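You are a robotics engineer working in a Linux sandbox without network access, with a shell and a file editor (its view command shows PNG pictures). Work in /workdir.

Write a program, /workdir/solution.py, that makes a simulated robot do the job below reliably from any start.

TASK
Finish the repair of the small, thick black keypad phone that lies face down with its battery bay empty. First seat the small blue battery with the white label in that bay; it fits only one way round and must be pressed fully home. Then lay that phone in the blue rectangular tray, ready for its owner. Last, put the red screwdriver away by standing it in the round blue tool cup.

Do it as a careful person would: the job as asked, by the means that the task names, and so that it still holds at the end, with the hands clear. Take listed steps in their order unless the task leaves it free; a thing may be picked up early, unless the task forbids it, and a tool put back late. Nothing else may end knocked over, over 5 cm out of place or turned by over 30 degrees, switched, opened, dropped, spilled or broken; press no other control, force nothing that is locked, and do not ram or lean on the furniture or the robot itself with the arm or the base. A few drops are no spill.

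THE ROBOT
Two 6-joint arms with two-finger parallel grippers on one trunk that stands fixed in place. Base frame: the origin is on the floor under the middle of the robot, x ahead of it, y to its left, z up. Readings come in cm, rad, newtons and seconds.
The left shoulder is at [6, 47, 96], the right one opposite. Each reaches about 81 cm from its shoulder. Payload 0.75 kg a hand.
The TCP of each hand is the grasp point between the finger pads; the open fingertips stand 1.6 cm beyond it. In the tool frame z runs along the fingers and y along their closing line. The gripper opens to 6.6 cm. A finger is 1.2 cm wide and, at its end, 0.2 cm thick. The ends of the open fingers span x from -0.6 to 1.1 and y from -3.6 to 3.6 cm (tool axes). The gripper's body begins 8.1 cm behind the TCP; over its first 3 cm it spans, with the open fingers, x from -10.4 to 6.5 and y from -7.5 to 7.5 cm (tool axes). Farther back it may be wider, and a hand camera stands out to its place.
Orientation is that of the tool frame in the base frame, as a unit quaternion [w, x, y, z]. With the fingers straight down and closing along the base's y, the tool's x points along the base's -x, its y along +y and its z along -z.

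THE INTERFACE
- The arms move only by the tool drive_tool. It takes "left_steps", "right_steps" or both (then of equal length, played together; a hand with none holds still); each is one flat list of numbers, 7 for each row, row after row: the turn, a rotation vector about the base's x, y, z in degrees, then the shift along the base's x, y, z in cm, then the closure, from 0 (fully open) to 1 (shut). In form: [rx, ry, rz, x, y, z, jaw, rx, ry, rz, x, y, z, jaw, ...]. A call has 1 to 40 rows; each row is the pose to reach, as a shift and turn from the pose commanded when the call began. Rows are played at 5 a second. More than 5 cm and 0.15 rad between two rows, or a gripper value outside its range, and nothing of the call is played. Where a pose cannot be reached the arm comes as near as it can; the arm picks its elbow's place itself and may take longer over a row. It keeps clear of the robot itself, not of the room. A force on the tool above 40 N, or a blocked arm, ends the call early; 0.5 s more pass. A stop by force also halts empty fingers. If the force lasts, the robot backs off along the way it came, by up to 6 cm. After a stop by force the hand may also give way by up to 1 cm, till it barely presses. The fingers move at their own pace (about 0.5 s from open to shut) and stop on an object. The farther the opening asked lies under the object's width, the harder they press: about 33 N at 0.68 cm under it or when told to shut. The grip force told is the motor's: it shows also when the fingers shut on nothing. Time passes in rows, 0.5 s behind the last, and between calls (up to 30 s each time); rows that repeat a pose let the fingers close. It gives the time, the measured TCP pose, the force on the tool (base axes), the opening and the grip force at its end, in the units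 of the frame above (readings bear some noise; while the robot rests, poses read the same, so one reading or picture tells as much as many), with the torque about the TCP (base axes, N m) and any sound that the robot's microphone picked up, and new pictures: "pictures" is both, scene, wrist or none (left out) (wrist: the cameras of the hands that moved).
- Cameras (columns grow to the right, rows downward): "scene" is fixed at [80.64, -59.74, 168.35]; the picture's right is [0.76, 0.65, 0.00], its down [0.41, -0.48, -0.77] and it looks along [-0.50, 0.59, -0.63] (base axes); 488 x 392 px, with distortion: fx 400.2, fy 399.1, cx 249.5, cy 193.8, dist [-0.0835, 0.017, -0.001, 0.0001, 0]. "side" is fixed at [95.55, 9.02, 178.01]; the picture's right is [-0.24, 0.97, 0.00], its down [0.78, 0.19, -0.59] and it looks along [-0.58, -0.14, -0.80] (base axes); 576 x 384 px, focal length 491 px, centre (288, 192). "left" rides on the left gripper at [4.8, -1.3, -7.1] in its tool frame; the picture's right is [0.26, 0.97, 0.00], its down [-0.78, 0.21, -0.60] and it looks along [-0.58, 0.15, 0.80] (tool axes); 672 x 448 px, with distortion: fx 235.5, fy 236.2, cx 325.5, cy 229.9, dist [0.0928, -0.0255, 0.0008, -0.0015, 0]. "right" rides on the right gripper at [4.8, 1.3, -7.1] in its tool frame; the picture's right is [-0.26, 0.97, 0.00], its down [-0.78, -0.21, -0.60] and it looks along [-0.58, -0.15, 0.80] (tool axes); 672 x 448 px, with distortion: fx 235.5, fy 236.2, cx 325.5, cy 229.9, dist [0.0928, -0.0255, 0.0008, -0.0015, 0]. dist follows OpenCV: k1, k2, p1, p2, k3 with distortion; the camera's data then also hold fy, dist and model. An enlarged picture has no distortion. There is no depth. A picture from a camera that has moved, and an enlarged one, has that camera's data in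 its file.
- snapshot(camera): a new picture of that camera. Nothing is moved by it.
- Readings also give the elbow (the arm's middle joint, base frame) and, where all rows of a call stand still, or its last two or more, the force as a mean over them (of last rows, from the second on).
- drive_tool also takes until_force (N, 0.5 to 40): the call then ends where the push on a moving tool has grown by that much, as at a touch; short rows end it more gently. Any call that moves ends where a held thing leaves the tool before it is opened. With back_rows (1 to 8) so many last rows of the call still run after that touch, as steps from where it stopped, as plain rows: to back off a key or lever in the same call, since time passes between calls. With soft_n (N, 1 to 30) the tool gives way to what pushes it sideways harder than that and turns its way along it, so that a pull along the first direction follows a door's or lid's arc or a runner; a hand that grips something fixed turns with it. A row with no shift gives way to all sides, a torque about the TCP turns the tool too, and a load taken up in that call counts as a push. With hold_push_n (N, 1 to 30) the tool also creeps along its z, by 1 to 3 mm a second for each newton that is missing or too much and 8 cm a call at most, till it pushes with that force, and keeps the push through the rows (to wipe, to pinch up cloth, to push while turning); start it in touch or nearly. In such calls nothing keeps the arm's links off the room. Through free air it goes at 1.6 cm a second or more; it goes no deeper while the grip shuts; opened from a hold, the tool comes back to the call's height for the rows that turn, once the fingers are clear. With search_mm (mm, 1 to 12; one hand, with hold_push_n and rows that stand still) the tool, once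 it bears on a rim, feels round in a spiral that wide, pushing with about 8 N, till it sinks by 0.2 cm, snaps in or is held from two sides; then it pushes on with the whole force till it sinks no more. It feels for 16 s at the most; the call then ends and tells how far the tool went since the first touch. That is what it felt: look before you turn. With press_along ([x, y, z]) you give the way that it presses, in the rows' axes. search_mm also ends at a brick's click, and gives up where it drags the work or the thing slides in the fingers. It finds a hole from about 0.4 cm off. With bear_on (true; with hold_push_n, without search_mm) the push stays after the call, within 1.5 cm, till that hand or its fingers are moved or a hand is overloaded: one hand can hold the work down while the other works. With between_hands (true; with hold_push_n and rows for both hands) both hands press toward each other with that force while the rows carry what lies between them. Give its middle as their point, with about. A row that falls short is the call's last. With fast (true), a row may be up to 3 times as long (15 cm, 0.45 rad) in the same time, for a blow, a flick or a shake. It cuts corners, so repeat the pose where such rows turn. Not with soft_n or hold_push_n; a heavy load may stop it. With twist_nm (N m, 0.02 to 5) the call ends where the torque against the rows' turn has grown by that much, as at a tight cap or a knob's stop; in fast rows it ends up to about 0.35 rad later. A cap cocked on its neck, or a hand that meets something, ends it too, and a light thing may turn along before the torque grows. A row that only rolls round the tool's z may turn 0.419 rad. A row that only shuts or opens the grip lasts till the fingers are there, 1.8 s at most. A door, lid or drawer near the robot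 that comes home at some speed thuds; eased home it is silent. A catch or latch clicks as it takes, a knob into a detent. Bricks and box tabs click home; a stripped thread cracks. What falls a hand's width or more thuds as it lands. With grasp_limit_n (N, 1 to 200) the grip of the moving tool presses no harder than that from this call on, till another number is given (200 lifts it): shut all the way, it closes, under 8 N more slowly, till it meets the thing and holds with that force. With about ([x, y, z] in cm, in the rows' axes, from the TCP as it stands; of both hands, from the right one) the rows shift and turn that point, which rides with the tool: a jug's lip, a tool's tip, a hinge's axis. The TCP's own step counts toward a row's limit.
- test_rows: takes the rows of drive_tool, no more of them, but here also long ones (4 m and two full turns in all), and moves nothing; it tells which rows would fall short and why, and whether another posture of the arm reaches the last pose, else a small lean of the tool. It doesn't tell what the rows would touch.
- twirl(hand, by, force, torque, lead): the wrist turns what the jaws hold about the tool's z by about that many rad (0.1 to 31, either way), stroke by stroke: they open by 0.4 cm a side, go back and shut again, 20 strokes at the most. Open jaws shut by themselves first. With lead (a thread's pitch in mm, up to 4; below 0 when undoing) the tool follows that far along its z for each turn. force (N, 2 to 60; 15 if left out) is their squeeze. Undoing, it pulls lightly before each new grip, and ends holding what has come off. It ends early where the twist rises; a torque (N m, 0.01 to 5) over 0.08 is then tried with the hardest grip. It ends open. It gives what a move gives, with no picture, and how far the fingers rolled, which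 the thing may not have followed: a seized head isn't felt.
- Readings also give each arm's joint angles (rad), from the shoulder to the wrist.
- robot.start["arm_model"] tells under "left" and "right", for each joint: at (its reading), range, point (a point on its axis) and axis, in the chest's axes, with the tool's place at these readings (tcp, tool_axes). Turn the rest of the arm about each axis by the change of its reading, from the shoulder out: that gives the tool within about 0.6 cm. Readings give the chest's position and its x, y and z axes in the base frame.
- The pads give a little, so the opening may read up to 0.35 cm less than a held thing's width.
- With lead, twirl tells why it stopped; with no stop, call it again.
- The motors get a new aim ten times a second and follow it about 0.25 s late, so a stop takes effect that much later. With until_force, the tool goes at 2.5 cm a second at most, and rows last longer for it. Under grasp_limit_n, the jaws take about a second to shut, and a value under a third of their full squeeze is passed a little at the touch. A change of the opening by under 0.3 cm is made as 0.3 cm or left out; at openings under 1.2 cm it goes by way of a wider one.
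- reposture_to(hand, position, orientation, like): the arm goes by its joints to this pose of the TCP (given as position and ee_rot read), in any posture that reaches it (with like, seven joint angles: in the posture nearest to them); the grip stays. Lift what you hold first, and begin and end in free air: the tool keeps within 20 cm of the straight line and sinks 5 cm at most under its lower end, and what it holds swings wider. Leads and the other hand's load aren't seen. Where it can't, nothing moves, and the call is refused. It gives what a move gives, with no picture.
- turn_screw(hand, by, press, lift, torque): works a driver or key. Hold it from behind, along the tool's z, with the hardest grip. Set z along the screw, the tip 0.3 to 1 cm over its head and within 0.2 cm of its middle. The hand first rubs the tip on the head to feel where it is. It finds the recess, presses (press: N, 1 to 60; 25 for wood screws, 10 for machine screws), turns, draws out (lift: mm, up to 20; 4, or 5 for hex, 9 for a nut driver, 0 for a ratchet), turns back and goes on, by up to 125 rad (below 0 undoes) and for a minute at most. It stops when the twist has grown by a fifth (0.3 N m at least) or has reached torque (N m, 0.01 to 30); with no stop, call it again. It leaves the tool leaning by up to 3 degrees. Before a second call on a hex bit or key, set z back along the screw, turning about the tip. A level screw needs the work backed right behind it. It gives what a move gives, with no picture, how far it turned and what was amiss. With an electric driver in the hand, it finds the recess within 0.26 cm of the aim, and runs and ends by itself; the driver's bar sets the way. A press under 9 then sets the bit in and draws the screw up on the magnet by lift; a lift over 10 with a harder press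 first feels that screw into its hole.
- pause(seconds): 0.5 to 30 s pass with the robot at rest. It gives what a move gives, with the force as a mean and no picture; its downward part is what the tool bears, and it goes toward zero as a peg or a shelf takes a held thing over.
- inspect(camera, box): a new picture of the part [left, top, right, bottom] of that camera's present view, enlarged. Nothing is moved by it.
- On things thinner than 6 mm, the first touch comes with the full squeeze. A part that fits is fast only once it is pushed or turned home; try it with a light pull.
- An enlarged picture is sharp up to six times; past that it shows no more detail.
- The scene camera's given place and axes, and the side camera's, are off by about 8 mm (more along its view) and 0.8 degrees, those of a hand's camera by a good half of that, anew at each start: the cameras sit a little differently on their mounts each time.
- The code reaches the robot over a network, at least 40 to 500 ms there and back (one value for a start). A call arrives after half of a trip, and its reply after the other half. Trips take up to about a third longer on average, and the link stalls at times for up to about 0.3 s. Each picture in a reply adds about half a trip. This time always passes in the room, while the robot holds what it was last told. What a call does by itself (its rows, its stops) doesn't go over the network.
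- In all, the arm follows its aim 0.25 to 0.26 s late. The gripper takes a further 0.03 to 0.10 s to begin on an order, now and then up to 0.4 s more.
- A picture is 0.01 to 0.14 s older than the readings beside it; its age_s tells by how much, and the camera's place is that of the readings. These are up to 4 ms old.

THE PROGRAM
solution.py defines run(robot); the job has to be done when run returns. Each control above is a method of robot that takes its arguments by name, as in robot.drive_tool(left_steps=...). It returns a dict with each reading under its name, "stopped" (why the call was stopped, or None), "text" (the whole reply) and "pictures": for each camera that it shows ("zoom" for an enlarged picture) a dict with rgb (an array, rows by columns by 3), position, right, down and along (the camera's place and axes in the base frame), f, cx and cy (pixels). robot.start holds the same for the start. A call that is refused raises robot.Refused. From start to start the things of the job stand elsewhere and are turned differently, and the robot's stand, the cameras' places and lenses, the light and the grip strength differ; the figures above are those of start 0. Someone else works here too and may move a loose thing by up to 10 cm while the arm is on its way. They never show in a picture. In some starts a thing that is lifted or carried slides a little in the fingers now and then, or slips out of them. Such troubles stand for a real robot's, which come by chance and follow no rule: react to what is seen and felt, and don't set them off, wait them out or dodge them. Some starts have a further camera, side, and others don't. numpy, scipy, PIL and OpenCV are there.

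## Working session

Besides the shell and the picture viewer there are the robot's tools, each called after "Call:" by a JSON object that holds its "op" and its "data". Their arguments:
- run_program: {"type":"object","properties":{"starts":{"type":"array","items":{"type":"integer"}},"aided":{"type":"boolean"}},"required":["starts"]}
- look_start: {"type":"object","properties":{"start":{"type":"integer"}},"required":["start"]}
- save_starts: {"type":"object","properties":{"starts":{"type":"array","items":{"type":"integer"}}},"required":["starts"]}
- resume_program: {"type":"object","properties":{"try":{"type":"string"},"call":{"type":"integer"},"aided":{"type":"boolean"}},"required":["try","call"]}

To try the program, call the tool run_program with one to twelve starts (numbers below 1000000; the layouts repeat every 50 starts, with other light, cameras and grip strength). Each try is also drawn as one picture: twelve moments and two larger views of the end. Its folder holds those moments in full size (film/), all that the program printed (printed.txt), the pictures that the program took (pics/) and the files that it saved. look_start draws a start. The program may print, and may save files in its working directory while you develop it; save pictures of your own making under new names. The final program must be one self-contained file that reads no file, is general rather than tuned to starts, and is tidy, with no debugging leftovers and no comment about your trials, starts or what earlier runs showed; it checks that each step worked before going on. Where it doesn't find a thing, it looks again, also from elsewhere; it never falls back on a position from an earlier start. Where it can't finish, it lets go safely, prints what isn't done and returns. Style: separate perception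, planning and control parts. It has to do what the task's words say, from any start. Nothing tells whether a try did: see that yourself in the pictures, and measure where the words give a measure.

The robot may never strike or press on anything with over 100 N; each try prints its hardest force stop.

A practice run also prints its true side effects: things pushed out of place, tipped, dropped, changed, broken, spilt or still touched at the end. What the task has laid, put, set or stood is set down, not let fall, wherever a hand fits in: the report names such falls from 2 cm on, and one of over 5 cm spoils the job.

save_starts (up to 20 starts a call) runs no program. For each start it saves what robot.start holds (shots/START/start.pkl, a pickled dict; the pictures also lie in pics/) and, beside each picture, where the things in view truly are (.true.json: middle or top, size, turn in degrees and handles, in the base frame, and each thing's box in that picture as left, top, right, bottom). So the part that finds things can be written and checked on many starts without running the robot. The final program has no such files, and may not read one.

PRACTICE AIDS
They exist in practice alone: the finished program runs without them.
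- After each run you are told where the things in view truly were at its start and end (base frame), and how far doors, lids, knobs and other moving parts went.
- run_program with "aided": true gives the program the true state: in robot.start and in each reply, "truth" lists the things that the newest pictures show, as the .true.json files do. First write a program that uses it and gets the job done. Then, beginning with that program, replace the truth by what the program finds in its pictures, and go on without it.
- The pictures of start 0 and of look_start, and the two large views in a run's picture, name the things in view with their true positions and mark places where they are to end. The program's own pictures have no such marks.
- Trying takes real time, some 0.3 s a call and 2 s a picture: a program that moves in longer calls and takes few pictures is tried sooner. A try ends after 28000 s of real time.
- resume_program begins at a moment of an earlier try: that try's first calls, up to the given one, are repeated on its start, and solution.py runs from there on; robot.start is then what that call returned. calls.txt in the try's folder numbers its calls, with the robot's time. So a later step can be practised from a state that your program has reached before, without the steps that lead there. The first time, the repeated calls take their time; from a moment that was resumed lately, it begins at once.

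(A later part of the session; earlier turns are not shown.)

```bash
cd /workdir; cat src/p4_control.py
```

```text
# ---------------------------------------------------------------- control: the arms

class Setback(Exception):
    """Something went wrong that a fresh attempt may put right."""


class Lost(Setback):
    """A thing was not found anywhere."""


class Arm:
    """One arm with its gripper and camera.

    The readings are off by a lean and an offset that change slowly with the posture. They are
    measured against things that lie flat, and `pose` and all targets are free of them.
    """
    play = np.array([2.5, 19, 5, 1, 2, 2]) * 1e-3
    sag = np.array([0, 26, 0, 0, 0, 0]) * 1e-3
    least_bend = 0.5

    def __init__(self, robot, side):
        self.robot, self.side = robot, side
        self.kinematics = Kinematics(robot.start, side)
        self.lean, self.offset, self.mount = np.eye(3), np.zeros(3), np.eye(4)
        self.hand, self.jaw, self.snap_heard = Hand(), 0.0, False
        self.note(robot.start)
        self.first_picture, self.first_reading = robot.start["pictures"][side], self.reading

    def note(self, reply):
        w, x, y, z = reply[self.side + "_ee_rot"]
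        self.reading = pose_of(Rotation.from_quat([x, y, z, w]).as_matrix(), reply[self.side + "_position"])
        self.hand.opening = float(reply[self.side + "_opening"])
        self.bears_on = reply[self.side + "_wrist_force"][2] > 15

    @property
    def pose(self):
        return pose_of(self.lean @ self.reading[:3, :3], self.reading[:3, 3] + self.offset)

    def as_read(self, pose):
        return pose_of(self.lean.T @ pose[:3, :3], pose[:3, 3] - self.offset)

    def strain(self, poses, slack=1.0):
        return self.kinematics.strain(poses, slack)

    def levelled(self, seen, yaw=None):
        """The turn about the tool that makes a pose level, and gives it this yaw if given; and the pose so turned."""
        rotation = rotation_by(unit(np.cross(seen[:3, 2], (0, 0, 1))) * tilt_of(seen))
        if yaw is not None:
            rotation = rotation_by((0, 0, yaw - yaw_of(rotation @ seen[:3, :3]))) @ rotation
        tool = self.pose[:3, 3]
        return rotation, pose_of(rotation @ seen[:3, :3], tool + rotation @ (seen[:3, 3] - tool))

    def drive(self, readings, **options):
        """Play a row for each of these poses, given as they would be read."""
        base, reply = self.reading, None
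        for first in range(0, len(readings), 40):
            chunk = readings[first:first + 40]
            rows = [[*np.degrees(rotation_vector(pose @ inverse(base))), *(pose - base)[:3, 3], self.jaw] for pose in chunk]
            reply = self.robot.drive_tool(**{self.side + "_steps": np.ravel(rows).tolist()}, **options)
            self.note(reply)
            self.snap_heard |= any(sound in reply["text"].partition("heard:")[2] for sound in ("snap", "click"))
            base = chunk[-1]
            if reply["stopped"]:
                break
        return reply

    def rows(self, corners, stride):
        """Poses that lead through the corners, each joint pushed through its play and let off at the end, less the arm's sag."""
        start = joints = self.kinematics.joints(self.reading)
        points = []
        for corner in corners:
            target = self.kinematics.joints(self.as_read(corner), self.least_bend)
            change = target - joints
            span = max(np.abs(change[:3]) @ (60, 60, 45) + np.abs(change[3:5]).sum() * 20, np.abs(change[5]) * 28)
            if span < 0.02:
                continue
            push = np.clip(change / 0.002, -1, 1) * self.play
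            points += [point + push for point in [joints, *between(joints, target, int(span / stride) + 1), target]]
            joints = target
        poses = [self.reading]
        for point in points + [joints]:
            pose = self.kinematics.forward(point - self.sag * (np.sin(point) - np.sin(start)))
            distance, angle = gap(poses[-1], pose)
            count = int(max(distance / 4.8, angle / 0.145)) + 1
            poses += [blend(poses[-1], pose, (step + 1) / count) for step in range(count)]
        return poses[1:]

    def move(self, *corners, stride=4.0):
        reply = self.drive(self.rows(corners, stride))
        if self.hand.load and self.hand.opening < 0.5 * HANDLING[self.hand.load].width:
            raise Setback(f"the {self.hand.load.name} slipped out of the fingers")
        if reply["stopped"]:
            raise Setback(f"the {self.side} arm was stopped: {reply['stopped']}")

    def slide(self, target, stride=1.5):
        """Move along a straight line."""
        count = int(gap(self.pose, target)[0] / 5) + 1
        self.move(*(blend(self.pose, target, (step + 1) / count) for step in range(count)), stride=stride)

    def settle(self, target, tolerance=0.1, goes=4):
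        """Move straight to a near target, and correct until the reading is within the tolerance or the hand bears on something."""
        for _ in range(goes):
            distance, angle = gap(self.pose, target)
            if distance + 4 * angle < tolerance or self.bears_on and target[2, 3] < self.pose[2, 3]:
                break
            self.slide(target)

    def touch_down(self, target, tolerance):
        """Lower the load to where it rests. It may touch early, and then every correction only adds to the push."""
        self.settle(target, tolerance, goes=2)

    def rise(self, height):
        """Move straight up. After a press that takes several goes, since the soft joints unwind first."""
        target = shift(z=height) @ self.pose
        for _ in range(6):
            self.slide(target)
            if target[2, 3] - self.pose[2, 3] < 0.3 + 0.2 * height:
                break

    def travel(self, target, things):
        corners = route(self.kinematics, self.pose, target, self.hand, things)
        if corners is None:
            raise Setback(f"the {self.side} hand has no clear way")
        self.move(*corners, stride=3.0 if self.hand.load else 4.0)

    def set_opening(self, opening):
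        self.jaw = float(np.clip(1 - opening / FULL_OPENING, 0, 1))
        self.drive([self.reading] * 2)

    def press(self, force, way=np.zeros(3)):
        """Press straight down for some seconds, then go along a level way while pressing on."""
        stroke = between(self.reading, shift(*way) @ self.reading, int(np.linalg.norm(way) / 0.4) + 1)
        self.drive([self.reading] * 14 + stroke, hold_push_n=force, press_along=[0, 0, -1])

    def eye(self):
        """The hand's camera in the tool frame, with the fingers and the load marked as hidden."""
        view = View(self.first_picture, self.mount @ inverse(self.first_reading))
        for hull in self.hand.hulls():
            view.hide(hull)
        return view

    def calibrate(self):
        """Find how the camera sits on its mount, from the open fingers before two backgrounds."""
        first = View(self.first_picture, inverse(self.first_reading))
        sighting = find_fingers([first, View(zoom(self.robot, self.side, first, FINGERS.corners, 1.0), inverse(self.reading))])
        self.mount = inverse(sighting.pose)
        return sighting.support > 0.5

    def view(self, points=None, margin=0.0):
        """A new picture with the fingers marked as hidden, enlarged around some points if these are given."""
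        if points is None:
            picture = self.robot.snapshot(camera=self.side)["pictures"][self.side]
        else:
            picture = zoom(self.robot, self.side, self.eye(), apply(inverse(self.pose), points), margin)
        view = View(picture, self.pose @ self.mount @ inverse(self.reading))
        for hull in finger_hulls(self.hand.opening):
            view.hide(apply(self.pose, hull))
        return view


def zoom(robot, camera, view, points, margin):
    """An enlarged picture of what a camera's view shows of some points and a margin around them."""
    pixels, pad = view.project(points), margin * view.scale(points)
    low = np.clip(pixels.min(0) - pad, 0, view.size - 60)
    high = np.clip(pixels.max(0) + pad, low + 60, view.size)
    return robot.inspect(camera=camera, box=[int(value) for value in (*low, *high)])["pictures"]["zoom"]


# ---------------------------------------------------------------- control: looking

class FixedCamera:
    """A camera in the room. It remembers where it saw things that no hand has touched since.

    Its offset is measured against the first sighting of such a thing by a hand's camera.
    """

    def __init__(self, robot, name, arms):
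        self.robot, self.name, self.arms = robot, name, arms
        self.eye = np.array(robot.start["pictures"][name]["position"])
        self.seen, self.offset = {}, None

    def view(self, points=None, margin=0.0):
        """A new picture with the hands marked as hidden, enlarged around some points if these are given."""
        if points is None:
            view = View(self.robot.snapshot(camera=self.name)["pictures"][self.name])
        else:
            view = View(zoom(self.robot, self.name, View(self.robot.start["pictures"][self.name]), points, margin))
        for arm in self.arms:
            for hull in arm.hand.hulls() + HAND_PARTS:
                view.hide(apply(arm.pose, hull), 0.6)
        return view

    def view_of(self, area):
        return self.view(box(area[:2], area[2:], (COUNTER_Z, COUNTER_Z + 4)))

    def grounded(self, shape, pose):
        """A sighting slid along its ray to the counter, since the ray is known better than the distance."""
        return slid_to(COUNTER_Z + shape.rest_height, pose, self.eye)

    def hanging_over(self, cup, held, pivot):
        """Where a held screwdriver is seen to be against a cup that is taken to stand at this pose, or None."""
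        view = self.view(np.vstack([apply(held, SCREWDRIVER.corners), apply(cup, CUP.corners)]), 4.0)
        sighting = recognise(CUP, view, cup, 2.0)
        if sighting:
            view.pose = shift(*(cup - self.grounded(CUP, sighting.pose))[:3, 3]) @ view.pose
            sighting = recognise_hanging(view, held, pivot)
        return sighting.pose if sighting else None

    def corrected(self, pose):
        return pose if self.offset is None else shift(*self.offset) @ pose


class Lookout:
    """Keeps the poses of the things that no hand holds, as the cameras show them."""
    area = (22, 72, -44, 48)
    tiles = ((24, 64, -38, 2), (24, 64, -16, 24), (24, 64, 6, 46))

    def __init__(self, robot, arms):
        self.cameras = [FixedCamera(robot, name, arms) for name in ("side", "scene") if name in robot.start["pictures"]]
        self.things = {}

    def put(self, shape, pose):
        """Note a thing's pose. What lies on the thing goes along."""
        if shape in self.things:
            pose = like(shape, pose, self.things[shape])
            for rider in riders_of(shape, self.things):
                self.things[rider] = pose @ inverse(self.things[shape]) @ self.things[rider]
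        self.things[shape] = pose

    def touch(self, shape):
        """Note that a thing may have been shifted or turned."""
        for camera in self.cameras:
            camera.seen.pop(shape, None)

    def take(self, shape):
        """Strike a thing off; gives its pose."""
        self.touch(shape)
        return self.things.pop(shape)

    def witness(self, shape, pose):
        """The fixed camera that saw a thing at about this pose, or None."""
        return next((camera for camera in self.cameras
                     if shape in camera.seen and not has_moved(shape, pose, camera.corrected(camera.seen[shape]), 4.5)), None)

    def rests(self, shape, pose):
        """Whether a thing seen at this pose lies on the bare counter."""
        if not shape.may_lean or self.witness(shape, pose) and lies_flat(shape, self.things[shape]) and tilt_of(pose) < 0.2:
            return True
        level = abs(pose[2, 3] - COUNTER_Z - shape.rest_height) < 2.3 and tilt_of(pose) < 0.13
        return level and not supports_of(shape, pose, self.things)

    def put_as_seen(self, shape, pose):
        self.put(shape, laid_flat(shape, pose) if self.rests(shape, pose) else pose)

    def look_of(self, shape):
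        return PHONE_BACK if shape is PHONE and riders_of(PHONE, self.things) else shape

    def is_masked(self, shape):
        """Whether a thing may not be recognised for what lies on it."""
        return self.look_of(shape) is PHONE_BACK and covers_plate(against_seat(self.things))

    def spot(self, shape, view, area, enlarged):
        """Search a view for a thing; gives the likely pose that an enlarged picture bears out best, or None."""
        def confirmed(candidates):
            for candidate in candidates:
                if candidate.support > 0.6 * shape.least_support:
                    close = enlarged(apply(candidate.pose, shape.corners), 2.5)
                    sighting = recognise(self.look_of(shape), close, candidate.pose, 2.0)
                    if sighting and in_plain_view(shape, close, sighting):
                        yield sighting

        for lift in (0.0, 1.4, 3.0) if shape.may_lean and shape in self.things else (0.0,):
            sighting = best_of(confirmed(search(self.look_of(shape), view, area, lift)[:2]))
            if sighting:
                return sighting.pose
        return None

    def locate(self, camera, shape, view, area):
        """Search a fixed camera's view for a thing; gives its pose, or None."""
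        pose = self.spot(shape, view, area, camera.view)
        if pose is None or supports_of(shape, camera.corrected(pose), self.things):
            return pose
        return camera.grounded(shape, pose)

    def note(self, camera, shape, pose):
        """Note a fixed camera's sighting."""
        self.touch(shape)
        self.put_as_seen(shape, camera.corrected(pose))
        camera.seen[shape] = pose

    def find(self, shapes):
        """Search the fixed cameras' pictures: where the things last were, whole, and in parts. Gives those not found."""
        missing = list(shapes)
        last = [around(self.things[shape], 14) for shape in shapes if shape in self.things]
        for area, camera in itertools.product((*last, self.area, *self.tiles), self.cameras):
            view = missing and (camera.view() if area is self.area else camera.view_of(area))
            for shape in list(missing):
                pose = self.locate(camera, shape, view, area)
                if pose is not None:
                    self.note(camera, shape, pose)
                    missing.remove(shape)
        return missing

    def watch(self, shape):
        """Look for a thing with the fixed cameras around where it was; gives the camera that sees it, and its pose there."""
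        area = around(self.things[shape], 13)
        for camera in sorted(self.cameras, key=lambda camera: shape not in camera.seen):
            pose = self.locate(camera, shape, camera.view_of(area), area)
            if pose is not None:
                return camera, pose
        return None, None

    def was_moved(self, shape):
        """Whether a fixed camera shows a thing at another place than before; that place is noted."""
        camera, pose = self.watch(shape)
        moved = camera and (has_moved(shape, pose, camera.seen[shape], 1.5) if shape in camera.seen
                            else has_moved(shape, camera.corrected(pose), self.things[shape], 4.5))
        if moved:
            self.note(camera, shape, pose)
        return bool(moved)

    def sighting(self, arm, shape, doubt):
        """A hand camera's sighting of a thing, or None. The hand's lean makes the doubt grow with the distance."""
        guess = self.things[shape]
        doubt *= max(np.linalg.norm((arm.pose @ arm.eye().pose - guess)[:3, 3]) / 13, 1)
        return recognise(self.look_of(shape), self.covered(arm.view(apply(guess, shape.corners), doubt + 0.4), arm, shape), guess, doubt)

    def look(self, arm, shape, doubt):
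        """Sight a thing with a hand's camera where it is expected; tells whether it was seen."""
        sighting = self.sighting(arm, shape, doubt)
        if sighting:
            self.accept(arm, shape, sighting.pose)
        return sighting is not None

    def glance(self, arm, shape, doubt):
        """Sight a thing on the side, if enough of it shows, and learn nothing else from it."""
        sighting = self.sighting(arm, shape, doubt)
        if sighting and sighting.seen > 0.45:
            self.put_as_seen(shape, sighting.pose)

    def look_around(self, arm, shape, area):
        """Search all of a hand camera's picture for a thing; tells whether it was seen."""
        def view(*part):
            return self.covered(arm.view(*part), arm, None)

        pose = self.spot(shape, view(), area, view)
        if pose is not None:
            self.accept(arm, shape, pose)
        return pose is not None

    def covered(self, view, arm, shape):
        """The view with what the hand's load covers marked as hidden, and what lies on the thing."""
        if arm.hand.load:
            view.hide(apply(arm.pose @ arm.hand.grip, arm.hand.load.corners))
        for rider in riders_of(shape, self.things):
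            view.hide(apply(self.things[rider], rider.corners))
        return view

    def measure_grip(self, arm):
        """Measure how the load lies in the hand; tells whether it was seen."""
        load, expected = arm.hand.load, arm.pose @ arm.hand.grip
        sighting = recognise_held(load, arm.view(apply(expected, load.corners), 1.5), expected, arm.hand.pivot())
        if sighting:
            arm.hand.grip = inverse(arm.pose) @ sighting.pose
        return sighting is not None

    def measure_over_cup(self, arm):
        """Measure with the fixed cameras how the held screwdriver hangs over the cup; tells how many saw both.

        Its turn is taken as a swing in the grip and a lean of the arm. Its place is where the cameras' rays meet.
        """
        cup, pivot, count = self.things[CUP], arm.hand.pivot(), 0
        weights, pull = np.diag([0.005, 0.005, 0.08]), np.zeros(3)
        for camera in self.cameras:
            held = arm.pose @ arm.hand.grip
            seen = camera.hanging_over(cup, held, pivot)
            if seen is not None:
                swing, _, roll = rotation_vector(inverse(held) @ seen)
                arm.hand.grip = nudged(arm.hand.grip, np.array([0, 0, 0, swing, 0, 0]), pivot)
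                arm.lean = rotation_by(roll * held[:3, 2]) @ arm.lean
                ray = unit(seen[:3, 3] - camera.eye)
                across = np.eye(3) - np.outer(ray, ray)
                weights, pull, count = weights + across, pull + across @ (apply(seen, pivot) - apply(held, pivot)), count + 1
        x, y, z = np.linalg.solve(weights, pull)
        arm.offset = arm.offset + (0, 0, z)
        self.put(CUP, shift(-x, -y) @ cup)
        return count

    def accept(self, arm, shape, seen):
        """Note a hand camera's sighting, and learn from it the errors of the arm and of the fixed camera."""
        camera = self.witness(shape, seen)
        if self.rests(shape, seen):
            rotation, level = arm.levelled(seen, yaw_of(like(shape, camera.seen[shape], seen)) if camera else None)
            seen = laid_flat(shape, level)
            arm.lean, arm.offset = rotation @ arm.lean, arm.offset + (seen - level)[:3, 3]
        self.put(shape, seen)
        if camera and camera.offset is None:
            camera.offset = (seen - camera.seen[shape])[:3, 3] * (1, 1, 0)
            for other in without(camera.seen, shape):
                self.things[other] = camera.corrected(self.things[other])
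```

```bash
cd /workdir; cat src/p1_geometry.py; sed -n 1,330p src/p2_perception.py
```

```text
"""Seat the battery in the keypad phone, lay the phone in the tray, stand the screwdriver in the cup.

Lengths are in cm, angles in rad, poses are 4 x 4 matrices. The parts of the program:
geometry, perception (shapes fitted to pictures), planning (kinematics, clearance,
grasps), control (the arms) and the job itself.
"""
import itertools
from dataclasses import dataclass

import cv2
import numpy as np
from scipy import fft, ndimage
from scipy.spatial import ConvexHull
from scipy.spatial.transform import Rotation

COUNTER_Z = 90.0
COUNTER_FRONT = 29.0


# ---------------------------------------------------------------- geometry

def pose_of(rotation=np.eye(3), position=(0, 0, 0)):
    pose = np.eye(4)
    pose[:3, :3] = rotation
    pose[:3, 3] = position
    return pose


def shift(x=0.0, y=0.0, z=0.0):
    return pose_of(position=(x, y, z))


def turn(axis, angle):
    """The pose that turns by an angle about the axis 'x', 'y' or 'z'."""
    i, j = {"x": (1, 2), "y": (2, 0), "z": (0, 1)}[axis]
    pose = np.eye(4)
    pose[i, i] = pose[j, j] = np.cos(angle)
    pose[j, i] = np.sin(angle)
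    pose[i, j] = -np.sin(angle)
    return pose


def flat_pose(x, y, yaw=0.0):
    """The pose of a thing that lies flat on the counter."""
    return shift(x, y, COUNTER_Z) @ turn("z", yaw)


def inverse(pose):
    return pose_of(pose[:3, :3].T, -pose[:3, :3].T @ pose[:3, 3])


def apply(pose, points):
    return np.asarray(points, float) @ pose[:3, :3].T + pose[:3, 3]


def rotation_vector(pose):
    return Rotation.from_matrix(pose[:3, :3]).as_rotvec()


def rotation_by(vector):
    return Rotation.from_rotvec(vector).as_matrix()


def yaw_of(pose):
    return np.arctan2(pose[1, 0], pose[0, 0])


def tilt_of(pose):
    return np.arccos(np.clip(pose[2, 2], -1, 1))


def gap(a, b):
    """The distance and the angle between two poses."""
    return np.linalg.norm(a[:3, 3] - b[:3, 3]), np.linalg.norm(rotation_vector(inverse(a) @ b))


def apart(a, b):
    """The distance between two poses as seen from above."""
    return np.linalg.norm((a - b)[:2, 3])


def turned(a, b):
    """The angle between two poses as seen from above."""
    return (yaw_of(a) - yaw_of(b) + np.pi) % (2 * np.pi) - np.pi


def blend(a, b, share):
    rotation = a[:3, :3] @ rotation_by(share * rotation_vector(inverse(a) @ b))
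    return pose_of(rotation, (1 - share) * a[:3, 3] + share * b[:3, 3])


def slid_to(height, pose, eye):
    """A pose slid along the ray from an eye until it is at a height."""
    ray = pose[:3, 3] - eye
    return shift(*ray * (height - pose[2, 3]) / ray[2]) @ pose


def unit(vectors):
    return vectors / (np.linalg.norm(vectors, axis=-1, keepdims=True) + 1e-12)


# ---------------------------------------------------------------- perception: pictures

class View:
    """A picture with its camera. `hidden` marks the pixels that something near covers."""

    def __init__(self, picture, correction=np.eye(4)):
        self.rgb = np.asarray(picture["rgb"], np.float32)
        self.size = np.array(self.rgb.shape[1::-1])
        self.focal = np.array([picture["f"], picture.get("fy", picture["f"])])
        self.centre = np.array([picture["cx"], picture["cy"]]) - 0.5
        self.distortion = np.array(picture.get("dist", np.zeros(5)), float)
        axes = np.column_stack([picture["right"], picture["down"], picture["along"]])
        self.pose = correction @ pose_of(Rotation.from_matrix(axes).as_matrix(), picture["position"])
        self.hidden = np.zeros(self.rgb.shape[:2], np.uint8)
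        self._images = {}

    @property
    def eye(self):
        return self.pose[:3, 3]

    def project(self, points):
        local = apply(inverse(self.pose), points)
        plane = np.clip(local[..., :2] / np.maximum(local[..., 2:], 1e-3), -20, 20)
        x, y = plane[..., 0], plane[..., 1]
        k1, k2, p1, p2, k3 = self.distortion
        square = np.minimum(x * x + y * y, 3.0)
        gain = 1 + square * (k1 + square * (k2 + square * k3))
        bent = np.stack([x * gain + 2 * p1 * x * y + p2 * (square + 2 * x * x),
                         y * gain + 2 * p2 * x * y + p1 * (square + 2 * y * y)], -1)
        return bent * self.focal + self.centre

    def shows(self, pixels, border=3):
        inside = np.all((pixels >= border) & (pixels <= self.size - 1 - border), axis=-1)
        index = np.clip(np.round(pixels), 0, self.size - 1).astype(int)
        return inside & (self.hidden[index[..., 1], index[..., 0]] == 0)

    def hide(self, points, margin=0.15):
        """Mark what lies behind the convex hull of these points as hidden."""
        points = points[apply(inverse(self.pose), points)[:, 2] > 0.5]
        if len(points) > 2:
            hull = cv2.convexHull(np.round(self.project(points)).astype(np.int32))
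            cv2.fillPoly(self.hidden, [hull], 1)
            cv2.polylines(self.hidden, [hull], True, 1, int(2 * margin * self.scale(points)) + 1)

    def scale(self, points):
        """Pixels to the cm at these points."""
        return self.focal[0] / max(np.median(apply(inverse(self.pose), points)[..., 2]), 2.0)

    def image(self, channel, blur):
        """The picture's brightness, redness or blueness, blurred by so many pixels."""
        blur = round(2 * blur) / 2
        if (channel, blur) not in self._images:
            weights = {"light": (0.4, 0.45, 0.15), "red": (1, -1.7, 0.7), "blue": (-1, 0, 1)}[channel]
            plain = self.rgb @ np.float32(weights)
            self._images[channel, blur] = cv2.GaussianBlur(plain, (0, 0), blur) if blur else plain
        return self._images[channel, blur]

    def sample(self, channel, pixels, blur):
        pixels = pixels.astype(np.float32)
        return cv2.remap(self.image(channel, blur), pixels[..., 0], pixels[..., 1], cv2.INTER_LINEAR,
                         borderMode=cv2.BORDER_REPLICATE)

    def tint(self, channel, pixels, blur):
        """A colour channel against the brightness. A colour cast adds about the same to it everywhere."""
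        return self.sample(channel, pixels, blur) / (self.sample("light", pixels, blur) + 15)

    def level(self, channel, pixels, blur):
        """A channel on a scale that depends little on the exposure."""
        if channel == "light":
            return np.log(np.maximum(self.sample("light", pixels, blur), 0) + 15)
        return np.clip(self.tint(channel, pixels, blur), 0, 1)


# ---------------------------------------------------------------- perception: shapes

def line(a, b, polarity, spacing=0.3):
    """Edge samples, a row each: point, direction, polarity (1: higher on the left, 0: either)."""
    a, b = np.array(a, float), np.array(b, float)
    count = max(1, int(round(np.linalg.norm(b - a) / spacing)))
    points = a + np.outer((np.arange(count) + 0.5) / count, b - a)
    return np.column_stack([points, np.tile(unit(b - a), (count, 1)), np.full(count, polarity)])


def chain(corners, polarity, spacing=0.3):
    return np.vstack([line(a, b, polarity, spacing) for a, b in zip(corners, np.roll(corners, -1, 0))])


def ring(x, y, z, radius, count):
    angles = np.arange(count) * 2 * np.pi / count
    return np.column_stack([x + radius * np.cos(angles), y + radius * np.sin(angles), np.full(count, z)])


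def box(xs, ys, zs):
    return np.array(list(itertools.product(xs, ys, zs)), float)


def silhouette(corners, eye, spacing):
    """The outline of a convex body that stands out from its background."""
    along = unit(corners.mean(0) - eye)
    right = unit(np.cross(along, (0.3, 0.9, 0.31)))
    rays = corners - eye
    flat = np.column_stack([rays @ right, rays @ np.cross(right, along)]) / np.maximum(rays @ along, 0.1)[:, None]
    return chain(corners[cv2.convexHull(np.float32(flat * 1000), returnPoints=False)[:, 0]], 1, spacing)


def within(x, y, half_width, low, high, radius=0.0):
    """Which points lie in a rectangle with rounded corners."""
    dx = np.maximum(np.abs(x) - half_width + radius, 0)
    dy = np.maximum(np.abs(y - (low + high) / 2) - (high - low) / 2 + radius, 0)
    return np.hypot(dx, dy) <= radius


class Shape:
    """What a thing looks like. Its origin is under its middle, z is up and y runs along it.

    `paint` gives the look from above for the coarse search (NaN: unknown), in the planes `layers`;
    `edges` gives the edges seen from a point, for the fine fit.
    """
    channel = "light"
    rest_height = 0.0
    may_lean = True
    rounding = 0.0
    wall = np.inf
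    yaws = np.radians(np.arange(0, 360, 8))
    grain = 0.2
    contrast = 0.15
    proposals = 5
    least_match = 0.45
    least_support = 0.6
    least_seen = 0.2
    search_widths = (0.5, 0.3, 0.2, 0.12, 0.06, 0.04)

    def coloured_right(self, view, pose):
        return True


class Battery(Shape):
    """The contacts are at +y, beside the blue part of the label."""
    name = "battery"
    corners = box((-1.95, 1.95), (-3.2, 3.2), (0, 0.5))
    layers = (0.5,)
    top = 0.5
    least_support = 0.75

    def paint(self, x, y):
        white = within(x, y, 1.78, -2.93, 0.5) | (y > 2.76)
        print_ = within(x + 0.97, y, 0.6, -1.0, 0.2) | within(x, y, 1.2, -2.4, -1.85)
        return np.where(within(x, y, 1.95, -3.2, 3.2), white - 0.45 * print_, np.nan)

    def edges(self, eye):
        z = self.top
        edges = [line((-1.6, -2.93, z), (1.6, -2.93, z), 1), line((1.78, -2.7, z), (1.78, 0.3, z), 1),
                 line((1.6, 0.505, z), (-1.6, 0.505, z), 1), line((-1.78, 0.3, z), (-1.78, -2.7, z), 1),
                 line((-1.8, 2.757, z), (1.8, 2.757, z), 1, 0.2)]
        for x in (0.6, 1.004, 1.408):
            edges += [line((x - 0.138, 2.95, z), (x - 0.138, 3.13, z), 1), line((x + 0.138, 2.95, z), (x + 0.138, 3.13, z), -1)]
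        return np.vstack(edges)

    def coloured_right(self, view, pose):
        def blueness(ys):
            pixels = view.project(apply(pose, box(np.linspace(-1.7, 1.7, 8), ys, [self.top])))
            seen = view.shows(pixels, 0)
            return np.median(view.tint("blue", pixels[None], 0.5)[0][seen]) if seen.any() else np.nan
        return not blueness((0.7, 1.5, 2.1)) - blueness((-1.3, -1.5, -2.7)) < 0.1


class Phone(Shape):
    """The camera hump with its silver plate is at +y; the bay's pins stand against the hump."""
    name = "phone"
    corners = box((-2.6, 2.6), (-6.1, 6.1), (0, 1.42))
    layers = (1.5,)
    rim, floor, hump = 1.41, 0.91, 1.56
    bay_half_width, bay_foot = 2.15, -4.94
    seat = shift(0, -1.48, 0.87)
    plate = np.array([(-1.5, 2.59), (1.5, 2.59), (1.6, 4.7), (0.4, 5.3), (-1.6, 5.0)])
    lens = (0.7, 4.19)
    rounding = 1.0
    contrast = 0.1
    proposals = 20
    least_support = 0.7

    def paint(self, x, y):
        following = np.roll(self.plate, -1, 0)
        on_plate = np.all([(b[0] - a[0]) * (y - a[1]) >= (b[1] - a[1]) * (x - a[0]) for a, b in zip(self.plate, following)], 0)
        bright = on_plate & (np.hypot(x - self.lens[0], y - self.lens[1]) > 0.32)
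        bay = within(x, y, self.bay_half_width, self.bay_foot, 1.9)
        return np.where(within(x, y, 2.55, -6.05, 6.05, 1.0) & ~bay, bright, np.nan)

    def body_edges(self, eye):
        z = self.hump
        edges = [line((-1.25, 2.59, z), (1.25, 2.59, z), 1, 0.2), line((1.51, 2.8, z), (1.595, 4.5, z), 1, 0.2),
                 line((1.4, 4.8, z), (0.55, 5.22, z), 1, 0.2), line((0.2, 5.27, z), (-1.3, 5.04, z), 1, 0.2),
                 line((-1.58, 4.7, z), (-1.5, 2.8, z), 1, 0.2), chain(ring(*self.lens, z + 0.035, 0.325, 10), -1)]
        for side in (-1, 1):
            if side * eye[0] < 2.6:
                edges.append(line((side * 2.6, -4.8, self.rim), (side * 2.6, 4.8, self.rim), 0, 0.5))
            if side * eye[1] < 6.1:
                y, top = (6.0, z) if side * (6.1 - eye[1]) > 0.67 * eye[2] > 0 else (side * 6.1, self.rim)
                edges.append(line((-1.5, y, top), (1.5, y, top), 0, 0.5))
        return edges

    def edges(self, eye):
        edges = self.body_edges(eye)
        for side in (-1, 1):
            x = side * self.bay_half_width
            if self.bay_half_width - side * eye[0] > 0.15 * eye[2]:
                edges += [line((x, -4.6, self.rim), (x, 1.5, self.rim), -side, 0.5), line((x, -4.6, self.floor), (x, 1.2, self.floor), side, 0.7)]
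        if eye[1] - self.bay_foot > 0.15 * eye[2]:
            edges += [line((-1.8, self.bay_foot, self.rim), (1.8, self.bay_foot, self.rim), -1, 0.5),
                      line((-1.6, self.bay_foot, self.floor), (1.6, self.bay_foot, self.floor), 1, 0.7)]
        return np.vstack(edges)

    def coloured_right(self, view, pose):
        pixels = view.project(apply(pose, box((-1.2, 0.0, 1.2), (2.2, 3.2, 5.0), [self.hump])))[None]
        return np.median(view.level("red", pixels, 0.5) + view.level("blue", pixels, 0.5)) < 0.35


class PhoneBack(Phone):
    """The phone without its bay, for when something may lie on that."""

    def edges(self, eye):
        return np.vstack(self.body_edges(eye))


class LoadedPhone(Phone):
    """The phone with the battery in its bay. The battery has play along the bay, so only its lengthwise edges count."""
    name = "phone with its battery"

    def edges(self, eye):
        battery = BATTERY.edges(eye)
        battery[:, :3] = apply(self.seat, battery[:, :3])
        return np.vstack(self.body_edges(eye) + [battery[(battery[:, 4] != 0) & (battery[:, 1] < 0)]])


class Tray(Shape):
    name = "tray"
    corners = np.vstack([ring(*centre, 0.5, 12) for centre in box((-4.5, 4.5), (-6.5, 6.5), (0, 3.5))])
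    rounding = 0.5
    layers = (0.0, 3.5)
    channel = "blue"
    yaws = np.radians(np.arange(0, 180, 10))
    grain = 0.5
    search_widths = (1.5, 1.0, 0.5, 0.3, 0.15, 0.1)
    floor = wall = 0.25
    may_lean = False
    least_match, least_support = 0.4, 0.65

    def paint(self, x, y):
        return np.where(within(x, y, 7.5, -9.5, 9.5) & ~within(x, y, 3.0, -5.5, 5.5), within(x, y, 5.0, -7.0, 7.0), np.nan)

    def edges(self, eye):
        return silhouette(self.corners, eye, 0.6)

    def coloured_right(self, view, pose):
        return filled(self, view, pose, chain(box((-4.5, 4.5), (-6.5, 6.5), [3.2])[[0, 1, 3, 2]], 0, 1.5)[:, :3], 0.4)


class Cup(Shape):
    name = "cup"
    radius = rounding = 3.81
    height, floor, wall = 8.5, 0.8, 0.4
    corners = np.vstack([ring(0, 0, 0, 3.61, 40), ring(0, 0, height, radius, 40)])
    layers = (0.0, 4.25, 8.5)
    channel = "blue"
    yaws = (0.0,)
    grain = 0.4
    contrast = 0.06
    may_lean = False
    least_match, least_support, least_seen = 0.35, 0.7, 0.58
    search_widths = (1.5, 1.0, 0.5, 0.3, 0.2, 0.15)

    def paint(self, x, y):
        return np.where(np.hypot(x, y) < 6.0, np.hypot(x, y) < self.radius, np.nan)

    def edges(self, eye):
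        return silhouette(self.corners, eye, 0.6)

    def coloured_right(self, view, pose):
        return filled(self, view, pose, np.vstack([ring(0, 0, z, 2.6, 8) for z in (1, 4, 7.5)]), 0.2)


class Screwdriver(Shape):
    """The origin is on its axis. From the tip at +y: steel, a red hexagon with silver rings, a knurl, a wider cap."""
    name = "screwdriver"
    tip = 5.15
    corners = box((-0.6, 0.6), (-6.35, tip), (-0.5, 0.6))
    rest_height = 0.5
    layers = (0.0,)
    channel = "red"
    yaws = np.radians(np.arange(0, 360, 6))
    rings = -1.78 + 0.7 * np.arange(5)
    cap = np.vstack([ring(0, 0, y, r, 12)[:, [0, 2, 1]] for y, r in ((-5.15, 0.35), (-5.7, 0.63), (-6.35, 0.63))])
    least_support = 0.67
    search_widths = (0.6, 0.4, 0.25, 0.15, 0.12)

    def paint(self, x, y):
        red = within(x, y, 0.5, -5.2, 2.1) | within(x, y, 0.7, -6.35, -5.4)
        return np.where(within(x, y, 1.8, -7.6, 4.5), red, np.nan)

    def edges(self, eye):
        up = unit(eye * (1, 0, 1))
        right = np.cross((0, 1, 0), up)

        def side(y0, y1, offset, spacing):
            return line(offset * right + (0, y0, 0), offset * right + (0, y1, 0), np.sign(offset), spacing)

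        def across(y, polarity, spacing):
            return line(0.44 * up + 0.24 * right + (0, y, 0), 0.44 * up - 0.24 * right + (0, y, 0), polarity, spacing)

        cap = silhouette(self.cap, eye, 0.2)
        edges = [across(2.11, 1, 0.06), cap[cap[:, 1] < -5.5]]
        for sign in (-1, 1):
            edges.append(side(-4.3, -2.1, sign * 0.44, 0.25))
            edges += [side(y + 0.15, y + 0.55, sign * 0.49, 0.2) for y in self.rings] + [side(1.7, 2.0, sign * 0.49, 0.15)]
            edges += [across(y - sign * 0.055, sign, 0.24) for y in self.rings]
        return np.vstack(edges)

    def coloured_right(self, view, pose):
        red = box([0], (*np.arange(-6.2, -5.5, 0.15), -4, -3.5, -3, -2.5, *(self.rings + 0.35)), [0])
        return filled(self, view, pose, red, 0.3) and not filled(self, view, pose, box([0], (3.0, 3.3, 3.6), [0]), 0.3)


def filled(shape, view, pose, points, least):
    """Whether most of these points of a shape show its colour."""
    pixels = view.project(apply(pose, points))
    levels = view.level(shape.channel, pixels[None], 0.5)[0][view.shows(pixels, 0)]
    return len(levels) > 0 and np.mean(levels > least) > 0.7


class Fingers(Shape):
```

```bash
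cd /workdir; sed -n 330,700p src/p2_perception.py
```

```text
class Fingers(Shape):
    """The outline of the fully open fingers in the tool frame; it tells how the hand's camera sits."""
    contrast = 0.08
    search_widths = (0.5, 0.3, 0.15, 0.08)
    corners = box((-0.8, 1.6), (-4.3, 4.3), (-1.0, 1.6))

    def edges(self, eye):
        edges = []
        for side in (-1, 1):
            ridge, back, flare, end = (0.989, -0.12, 0.089, 1.66) if side * eye[1] > 0 else (0.955, -0.095, 0.208, 1.62)
            y = side * 3.3
            edges += [line((ridge + 0.056, side * 3.367, 1.35), (ridge + 0.492, side * 4.098, -0.6), side, 0.13),
                      line((0.1, y, end), (0.75, y, end), side, 0.07),
                      line((back - 0.25 * flare, y, 1.35), (back - 2.5 * flare, y, -0.9), -side, 0.14)]
        return np.vstack(edges)


BATTERY, PHONE, PHONE_BACK, LOADED_PHONE = Battery(), Phone(), PhoneBack(), LoadedPhone()
TRAY, CUP, SCREWDRIVER, FINGERS = Tray(), Cup(), Screwdriver(), Fingers()


# ---------------------------------------------------------------- perception: search and fit

@dataclass
class Sighting:
    pose: np.ndarray
    support: float
    seen: float
    match: float = 0.0

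    @property
    def evidence(self):
        """Edges that are found count for a sighting, edges that are missed against it, hidden ones not at all."""
        return self.seen * (self.support - 0.4)


def propose(shape, view, area, lift):
    """Likely flat poses in an area (x0, x1, y0, y1), by masked correlation in top views of the picture."""
    reach = np.linalg.norm(shape.corners[:, :2], axis=1).max() + 2.5
    half = int(reach / shape.grain)
    xs = np.arange(area[0] - half * shape.grain, area[1] + reach, shape.grain)
    ys = np.arange(area[2] - half * shape.grain, area[3] + reach, shape.grain)
    size = [fft.next_fast_len(len(axis), True) for axis in (xs, ys)]
    tops = []
    for height in shape.layers:
        points = np.stack(np.broadcast_arrays(xs[:, None], ys, COUNTER_Z + shape.rest_height + lift + height), -1)
        pixels = view.project(points)
        valid = np.float32(view.shows(pixels, 0))
        if not valid.any():
            return []
        level = view.level(shape.channel, pixels, 0.4 * shape.grain * view.scale(points[valid > 0]))
        level = (level - level[valid > 0].mean()) * valid
        tops.append([fft.rfft2(layer, size) for layer in (valid, level, level * level)])

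    def correlate(spectrum, kernel):
        return fft.irfft2(spectrum * kernel, size)[:len(xs) - 2 * half, :len(ys) - 2 * half]

    offsets = np.arange(-half, half + 1) * shape.grain
    scores = []
    for yaw in shape.yaws:
        cos, sin = np.cos(yaw), np.sin(yaw)
        paint = shape.paint(cos * offsets[:, None] + sin * offsets, cos * offsets - sin * offsets[:, None])
        mask = np.float32(~np.isnan(paint))
        paint = np.float32(np.nan_to_num(paint - np.nanmean(paint)))
        ones, plain, square = (np.conj(fft.rfft2(layer, size)) for layer in (mask, paint, paint * paint))
        score = 0
        for valid, level, level_square in tops:
            pixels = np.maximum(correlate(valid, ones), 1)
            level_sum, paint_sum = correlate(level, ones), correlate(valid, plain)
            level_spread = np.maximum(correlate(level_square, ones) - level_sum ** 2 / pixels, 0) + pixels * 0.08 ** 2
            paint_spread = np.maximum(correlate(valid, square) - paint_sum ** 2 / pixels, 0.7 * np.sum(paint * paint))
            shared = correlate(level, plain) - level_sum * paint_sum / pixels
            score = score + shared / np.sqrt(level_spread * paint_spread) * (pixels > 0.5 * mask.sum())
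        scores.append(score / len(tops))
    scores = np.array(scores)
    peaks = np.argwhere((scores == ndimage.maximum_filter(scores, (5, 9, 9), mode=("wrap", "nearest", "nearest")))
                        & (scores > shape.least_match))
    peaks = sorted(map(tuple, peaks), key=lambda peak: -scores[peak])[:shape.proposals]
    return [(flat_pose(xs[i + half], ys[j + half], shape.yaws[k]) @ shift(z=shape.rest_height + lift), float(scores[k, i, j]))
            for k, i, j in peaks]


def share_seen(edges, seen):
    """How much of a shape's edges is seen; it takes both lengthwise and crosswise ones."""
    lengthwise = np.abs(edges[:, 4]) > np.abs(edges[:, 3])
    if lengthwise.all() or not lengthwise.any():
        return seen.mean(-1)
    return np.sqrt(seen[..., lengthwise].mean(-1) * seen[..., ~lengthwise].mean(-1))


def measure_edges(shape, view, pose, width):
    """For the visible edge samples: their points, picture normals, nearest edge pixels and whether one was found."""
    edges = shape.edges(apply(inverse(pose), view.eye))
    points = apply(pose, edges[:, :3])
    pixels = view.project(points)
    seen = view.shows(pixels)
    if seen.sum() < 8:
        return None
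    share = share_seen(edges, seen)
    edges, pixels, points = edges[seen], pixels[seen], points[seen]
    tangents = unit(view.project(points + 0.01 * edges[:, 3:6] @ pose[:3, :3].T) - pixels)
    normals = tangents[:, ::-1] * (1, -1)
    scale = view.scale(points)
    radius = max(2.0, width * scale)
    blur = max(0.5, radius / 5)
    steps = np.linspace(-radius, radius, 25)
    across = pixels[:, None] + steps[:, None] * normals[:, None]
    slope = 0
    for along in np.linspace(-0.08, 0.08, 5) * scale:
        centre = across + along * tangents[:, None]
        offset = max(1.0, blur) * normals[:, None]
        slope = slope + (view.sample(shape.channel, centre + offset, blur) - view.sample(shape.channel, centre - offset, blur)) / 5
    polarity = edges[:, 6:]
    slope = np.where(polarity == 0, np.abs(slope), slope * polarity)
    inner = slope[:, 1:-1]
    crests = np.where((inner >= slope[:, :-2]) & (inner >= slope[:, 2:]), inner, 0)
    best = np.argmax(crests * np.exp(-(steps[1:-1] / radius) ** 2), axis=1)
    rows = np.arange(len(best))
    before, peak, after = slope[rows, best], slope[rows, best + 1], slope[rows, best + 2]
    between = np.clip(0.5 * (before - after) / np.minimum(before - 2 * peak + after, -1e-6), -0.5, 0.5)
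    targets = pixels + (steps[best + 1] + between * (steps[1] - steps[0]))[:, None] * normals
    found = crests[rows, best] > shape.contrast * (view.sample("light", targets[None], blur)[0] + 10)
    return edges[:, :3], normals, targets, found & view.shows(targets, 1), radius, share


def nudged(pose, step, pivot):
    """A pose shifted by a step's first half, and turned by its second half about a point of the pose's frame."""
    rotation = rotation_by(step[3:])
    return pose @ pose_of(rotation, step[:3] + pivot - rotation @ pivot)


LYING, LEANING = (3, 3, 1, 0.07, 0.07, 0.3), (3, 3, 2, 0.3, 0.3, 0.3)


def fit(shape, views, guess, leeway, widths=None, pivot=np.zeros(3)):
    """Fit a shape's pose to the edges in the views. `leeway` is how far the guess may be off."""
    step, leeway = np.zeros(6), np.array(leeway, float)
    for width in np.repeat(widths or shape.search_widths, 2):
        measured = [(view, measure_edges(shape, view, nudged(guess, step, pivot), width)) for view in views]
        measured = [(view, *edges) for view, edges in measured if edges]
        if not measured:
            return Sighting(guess, 0.0, 0.0)

        def misses(step):
            pose = nudged(guess, step, pivot)
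            return np.concatenate([np.sum((view.project(apply(pose, points)) - targets) * normals, axis=1) / radius
                                   for view, points, normals, targets, _, radius, _ in measured])

        found = np.concatenate([edges[4] for edges in measured])
        miss = misses(step)
        slopes = np.column_stack([(misses(step + 1e-4 * axis) - miss) / 1e-4 for axis in np.eye(6)])
        change = np.zeros(6)
        for softness in (0.6, 0.4, 0.25, 0.15):
            weights = found / (1 + ((miss + slopes @ change) / softness) ** 2) ** 2 / 0.5 ** 2
            normal = slopes.T @ (slopes * weights[:, None]) + np.diag(leeway ** -2)
            change = -np.linalg.solve(normal, slopes.T @ (weights * miss) + step / leeway ** 2)
        step = step + change
    support = np.mean(found & (np.abs(misses(step)) < 0.45))
    return Sighting(nudged(guess, step, pivot), float(support), max(edges[6] for edges in measured))


def search(shape, view, area, lift=0.0):
    """The sightings of a shape about so far over an area of the counter, the best first. Off the counter it may lean."""
    if shape is LOADED_PHONE:
        guesses = [(sighting.pose @ inverse(PHONE.seat), sighting.match)
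                   for sighting in search(BATTERY, view, area, lift + PHONE.seat[2, 3])]
    else:
        guesses = propose(shape, view, area, lift)
    sightings = []
    for guess, match in guesses:
        sighting = fit(shape, [view], guess, LEANING if lift > 1 else LYING)
        sighting.match = match
        if shape.coloured_right(view, sighting.pose):
            sightings.append(sighting)
    return sorted(sightings, key=lambda sighting: -sighting.evidence - sighting.match)


def scan(shape, view, guess, distance, angle):
    """The few poses near a guess, shifted across the view and turned in their plane, whose edges match the picture best."""
    grain = shape.search_widths[2]
    edges = shape.edges(apply(inverse(guess), view.eye))
    steps = grain * np.arange(-int(distance / grain), int(distance / grain) + 1)
    offsets = box(steps, steps, [0]) @ view.pose[:3, :3].T
    reach = np.linalg.norm(edges[:, :2], axis=1).max()
    yaws = grain / reach * np.arange(-int(angle * reach / grain), int(angle * reach / grain) + 1)
    scores = []
    for yaw in yaws:
        pose = guess @ turn("z", yaw)
        points = apply(pose, edges[:, :3]) + offsets[:, None]
        pixels = view.project(points)
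        blur = max(0.5, 0.4 * grain * view.scale(points[len(offsets) // 2]))
        sideways = 1.5 * blur * unit(view.project(points + 0.01 * edges[:, 3:6] @ pose[:3, :3].T) - pixels)[..., ::-1] * (1, -1)
        slope = view.sample(shape.channel, pixels + sideways, blur) - view.sample(shape.channel, pixels - sideways, blur)
        slope = np.where(edges[:, 6] == 0, np.abs(slope), slope * edges[:, 6]) / (view.sample("light", pixels, blur) + 10)
        scores.append(np.mean(view.shows(pixels) * (np.clip(slope / (3 * shape.contrast), 0, 1) - 0.2), axis=1))
    scores = np.reshape(scores, (len(yaws), len(steps), len(steps)))
    peaks = sorted(map(tuple, np.argwhere(scores == ndimage.maximum_filter(scores, 3))), key=lambda peak: -scores[peak])
    return [shift(*offsets[i * len(steps) + j]) @ guess @ turn("z", yaws[k]) for k, i, j in peaks[:4]]


def laid_flat(shape, pose):
    return flat_pose(*pose[:2, 3], yaw_of(pose)) @ shift(z=shape.rest_height)


def around(pose, distance):
    x, y = pose[:2, 3]
    return x - distance, x + distance, y - distance, y + distance


def like(shape, pose, other):
    """Of the poses in which a thing looks the same, the one that is nearest to another."""
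    if shape is CUP:
        return pose @ turn("z", -turned(pose, other))
    return pose @ turn("z", np.pi) if shape is TRAY and abs(turned(pose, other)) > np.pi / 2 else pose


def has_moved(shape, pose, before, distance=3.5):
    return apart(pose, before) > distance or abs(turned(like(shape, pose, before), before)) > 0.19


def convincing(shape, view, sightings, doubt):
    """The sightings that convince. The less is seen and the less is known of the place, the better the edges have to match."""
    for sighting in sightings:
        needed = shape.least_support + 0.3 * min(doubt, 1) * max(0.8 - sighting.seen, 0)
        if sighting.seen > shape.least_seen and sighting.support >= needed and shape.coloured_right(view, sighting.pose):
            yield sighting


def best_of(sightings):
    """The best of some sightings, or None. Earlier ones are preferred, and a very good one is taken at once."""
    best = None
    for sighting in sightings:
        if best is None or sighting.evidence > best.evidence + 0.02:
            best = sighting
        if best.support > 0.9 and best.seen > 0.6:
            break
    return best


def in_plain_view(shape, view, sighting):
    """Whether most of a thing is seen, and a flat one not edge on."""
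    from_above = unit(apply(inverse(sighting.pose), view.eye))[2] > 0.35
    return sighting.seen > 0.5 and (from_above or shape in (CUP, SCREWDRIVER))


def recognise(shape, view, guess, doubt):
    """A convincing sighting of a thing that is expected within `doubt` of a pose, or None."""
    angle = 0.02 + 0.03 * doubt
    leeway = (doubt + 0.3, doubt + 0.3, 0.2 + 0.4 * doubt, angle, angle, 3 * angle)

    def sightings():
        yield fit(shape, [view], guess, leeway)
        for farther in (0, -1, 1) if doubt >= 1 else (0,):
            middle = shift(*farther * view.pose[:3, 2]) @ guess
            for start in [middle] + scan(shape, view, middle, doubt + 0.6, 0.0 if shape is CUP else 2 * angle):
                yield fit(shape, [view], start, leeway, shape.search_widths[2:])
        if doubt >= 1:
            yield from search(shape, view, around(guess, doubt + 2.0), guess[2, 3] - COUNTER_Z - shape.rest_height)

    def leaning():
        for pitch, roll in ((0, 0), (0.3, 0), (-0.3, 0), (0, 0.4), (0, -0.4)) if shape.may_lean and doubt >= 1 else ():
            yield fit(shape, [view], guess @ turn("x", pitch) @ turn("y", roll), LEANING)

    return best_of(convincing(shape, view, sightings(), doubt)) or best_of(convincing(shape, view, leaning(), doubt))


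def recognise_held(shape, view, guess, pivot):
    """A convincing sighting of a thing in the fingers, which may have slid, sunk or swung about a point of it; or None."""
    slides = [(along, 0) for along in (0, 0.35, -0.35, 0.75, -0.75, 1.2, -1.2)] + [(0, -0.5), (0, -1.0)]
    starts = (nudged(guess, np.array([0, *slide, swing, 0, 0]), pivot) for swing in (0, 0.2, -0.2, 0.4, -0.4, 0.6, -0.6) for slide in slides)
    sightings = (fit(shape, [view], start, (0.25, 0.5, 0.35, 0.17, 0.04, 0.04), shape.search_widths[1:], pivot) for start in starts)
    if shape is SCREWDRIVER:
        # It is seen through the gap between the fingers, and how much of it they hide is not known.
        view.hidden[:] = 0
        return best_of(sighting for sighting in sightings if sighting.support > 0.3 and sighting.seen > 0.5)
    return best_of(convincing(shape, view, sightings, 1.0))


def recognise_hanging(view, guess, pivot):
    """A convincing sighting from afar of the screwdriver as it hangs from the fingers, at the height of a guess; or None."""
    view.hidden[:] = 0
    swung = (nudged(guess, np.array([0, 0, 0, swing, 0, 0]), pivot) for swing in (0, 0.2, -0.2, 0.4, -0.4))
    starts = (slid_to(guess[2, 3], start, view.eye) for pose in swung for start in scan(SCREWDRIVER, view, pose, 3.2, 0.1))
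    sightings = (fit(SCREWDRIVER, [view], start, (1.5, 0.2, 1.5, 0.1, 0.02, 0.05), SCREWDRIVER.search_widths[1:], pivot) for start in starts)
    return best_of(sighting for sighting in sightings if sighting.support > 0.4 and SCREWDRIVER.coloured_right(view, sighting.pose))


def against_seat(things):
    """The battery's pose in the frame of its seat."""
    return inverse(things[PHONE] @ PHONE.seat) @ things[BATTERY]


def over_bay(offset):
    """Whether a battery at this pose against its seat lies the right way round, with most of it over the bay."""
    return abs(offset[0, 3]) < 1.2 and abs(offset[1, 3]) < 0.6 and abs(turned(offset, np.eye(4))) < 0.4


def covers_plate(offset):
    """Whether a battery at this pose against its seat may hide the plate that the phone is known by."""
    return apply(PHONE.seat @ offset, BATTERY.corners)[:, 1].max() > 2.4


def in_bay(offset):
    """Whether a battery at this pose against its seat lies within the bay, ready to be pressed."""
    return np.linalg.norm(offset[:2, 3]) < 0.25 and abs(turned(offset, np.eye(4))) < 0.07 and offset[2, 3] < 0.33


def is_home(offset, before, snap_heard):
    """Whether a pressed battery is fully home, from its poses against its seat now and before the press."""
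    if snap_heard:
        return tilt_of(offset) < 0.06 and (offset[2, 3] < 0.11 or before[2, 3] - offset[2, 3] > 0.07)
    return tilt_of(offset) < 0.03 and offset[2, 3] < 0.035


def in_tray(things):
    """Whether the phone lies flat on the tray's floor."""
    pose = inverse(things[TRAY]) @ things[LOADED_PHONE]
    return abs(pose[0, 3]) < 3.0 and abs(pose[1, 3]) < 1.6 and pose[2, 3] < 1.0 and tilt_of(pose) < 0.1


def red_in_cup(view, cup):
    """The area of red within the cup's mouth, in cm^2."""
    steps = np.arange(-3.3, 3.35, 0.1)
    points = box(steps, steps, [CUP.height])
    pixels = view.project(apply(cup, points[np.hypot(*points[:, :2].T) < 3.3]))
    return 0.01 * np.sum((view.level("red", pixels[None], 0.5)[0] > 0.4) & view.shows(pixels, 0))


def find_fingers(views):
    """Where the open fingers truly are in views given in the tool frame."""
    starts = [(0, 0, 0), *box((-0.4, 0.4), (-0.4, 0.4), (-0.5, 0.5))]
    loose = [fit(FINGERS, views, shift(*start), (1.2, 1.2, 1.2, 0.006, 0.006, 0.006)) for start in starts]
    best = max(loose, key=lambda sighting: sighting.support)
    return fit(FINGERS, views, best.pose, (1, 1, 1, 0.004, 0.004, 0.004), (0.15, 0.08, 0.06))
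```

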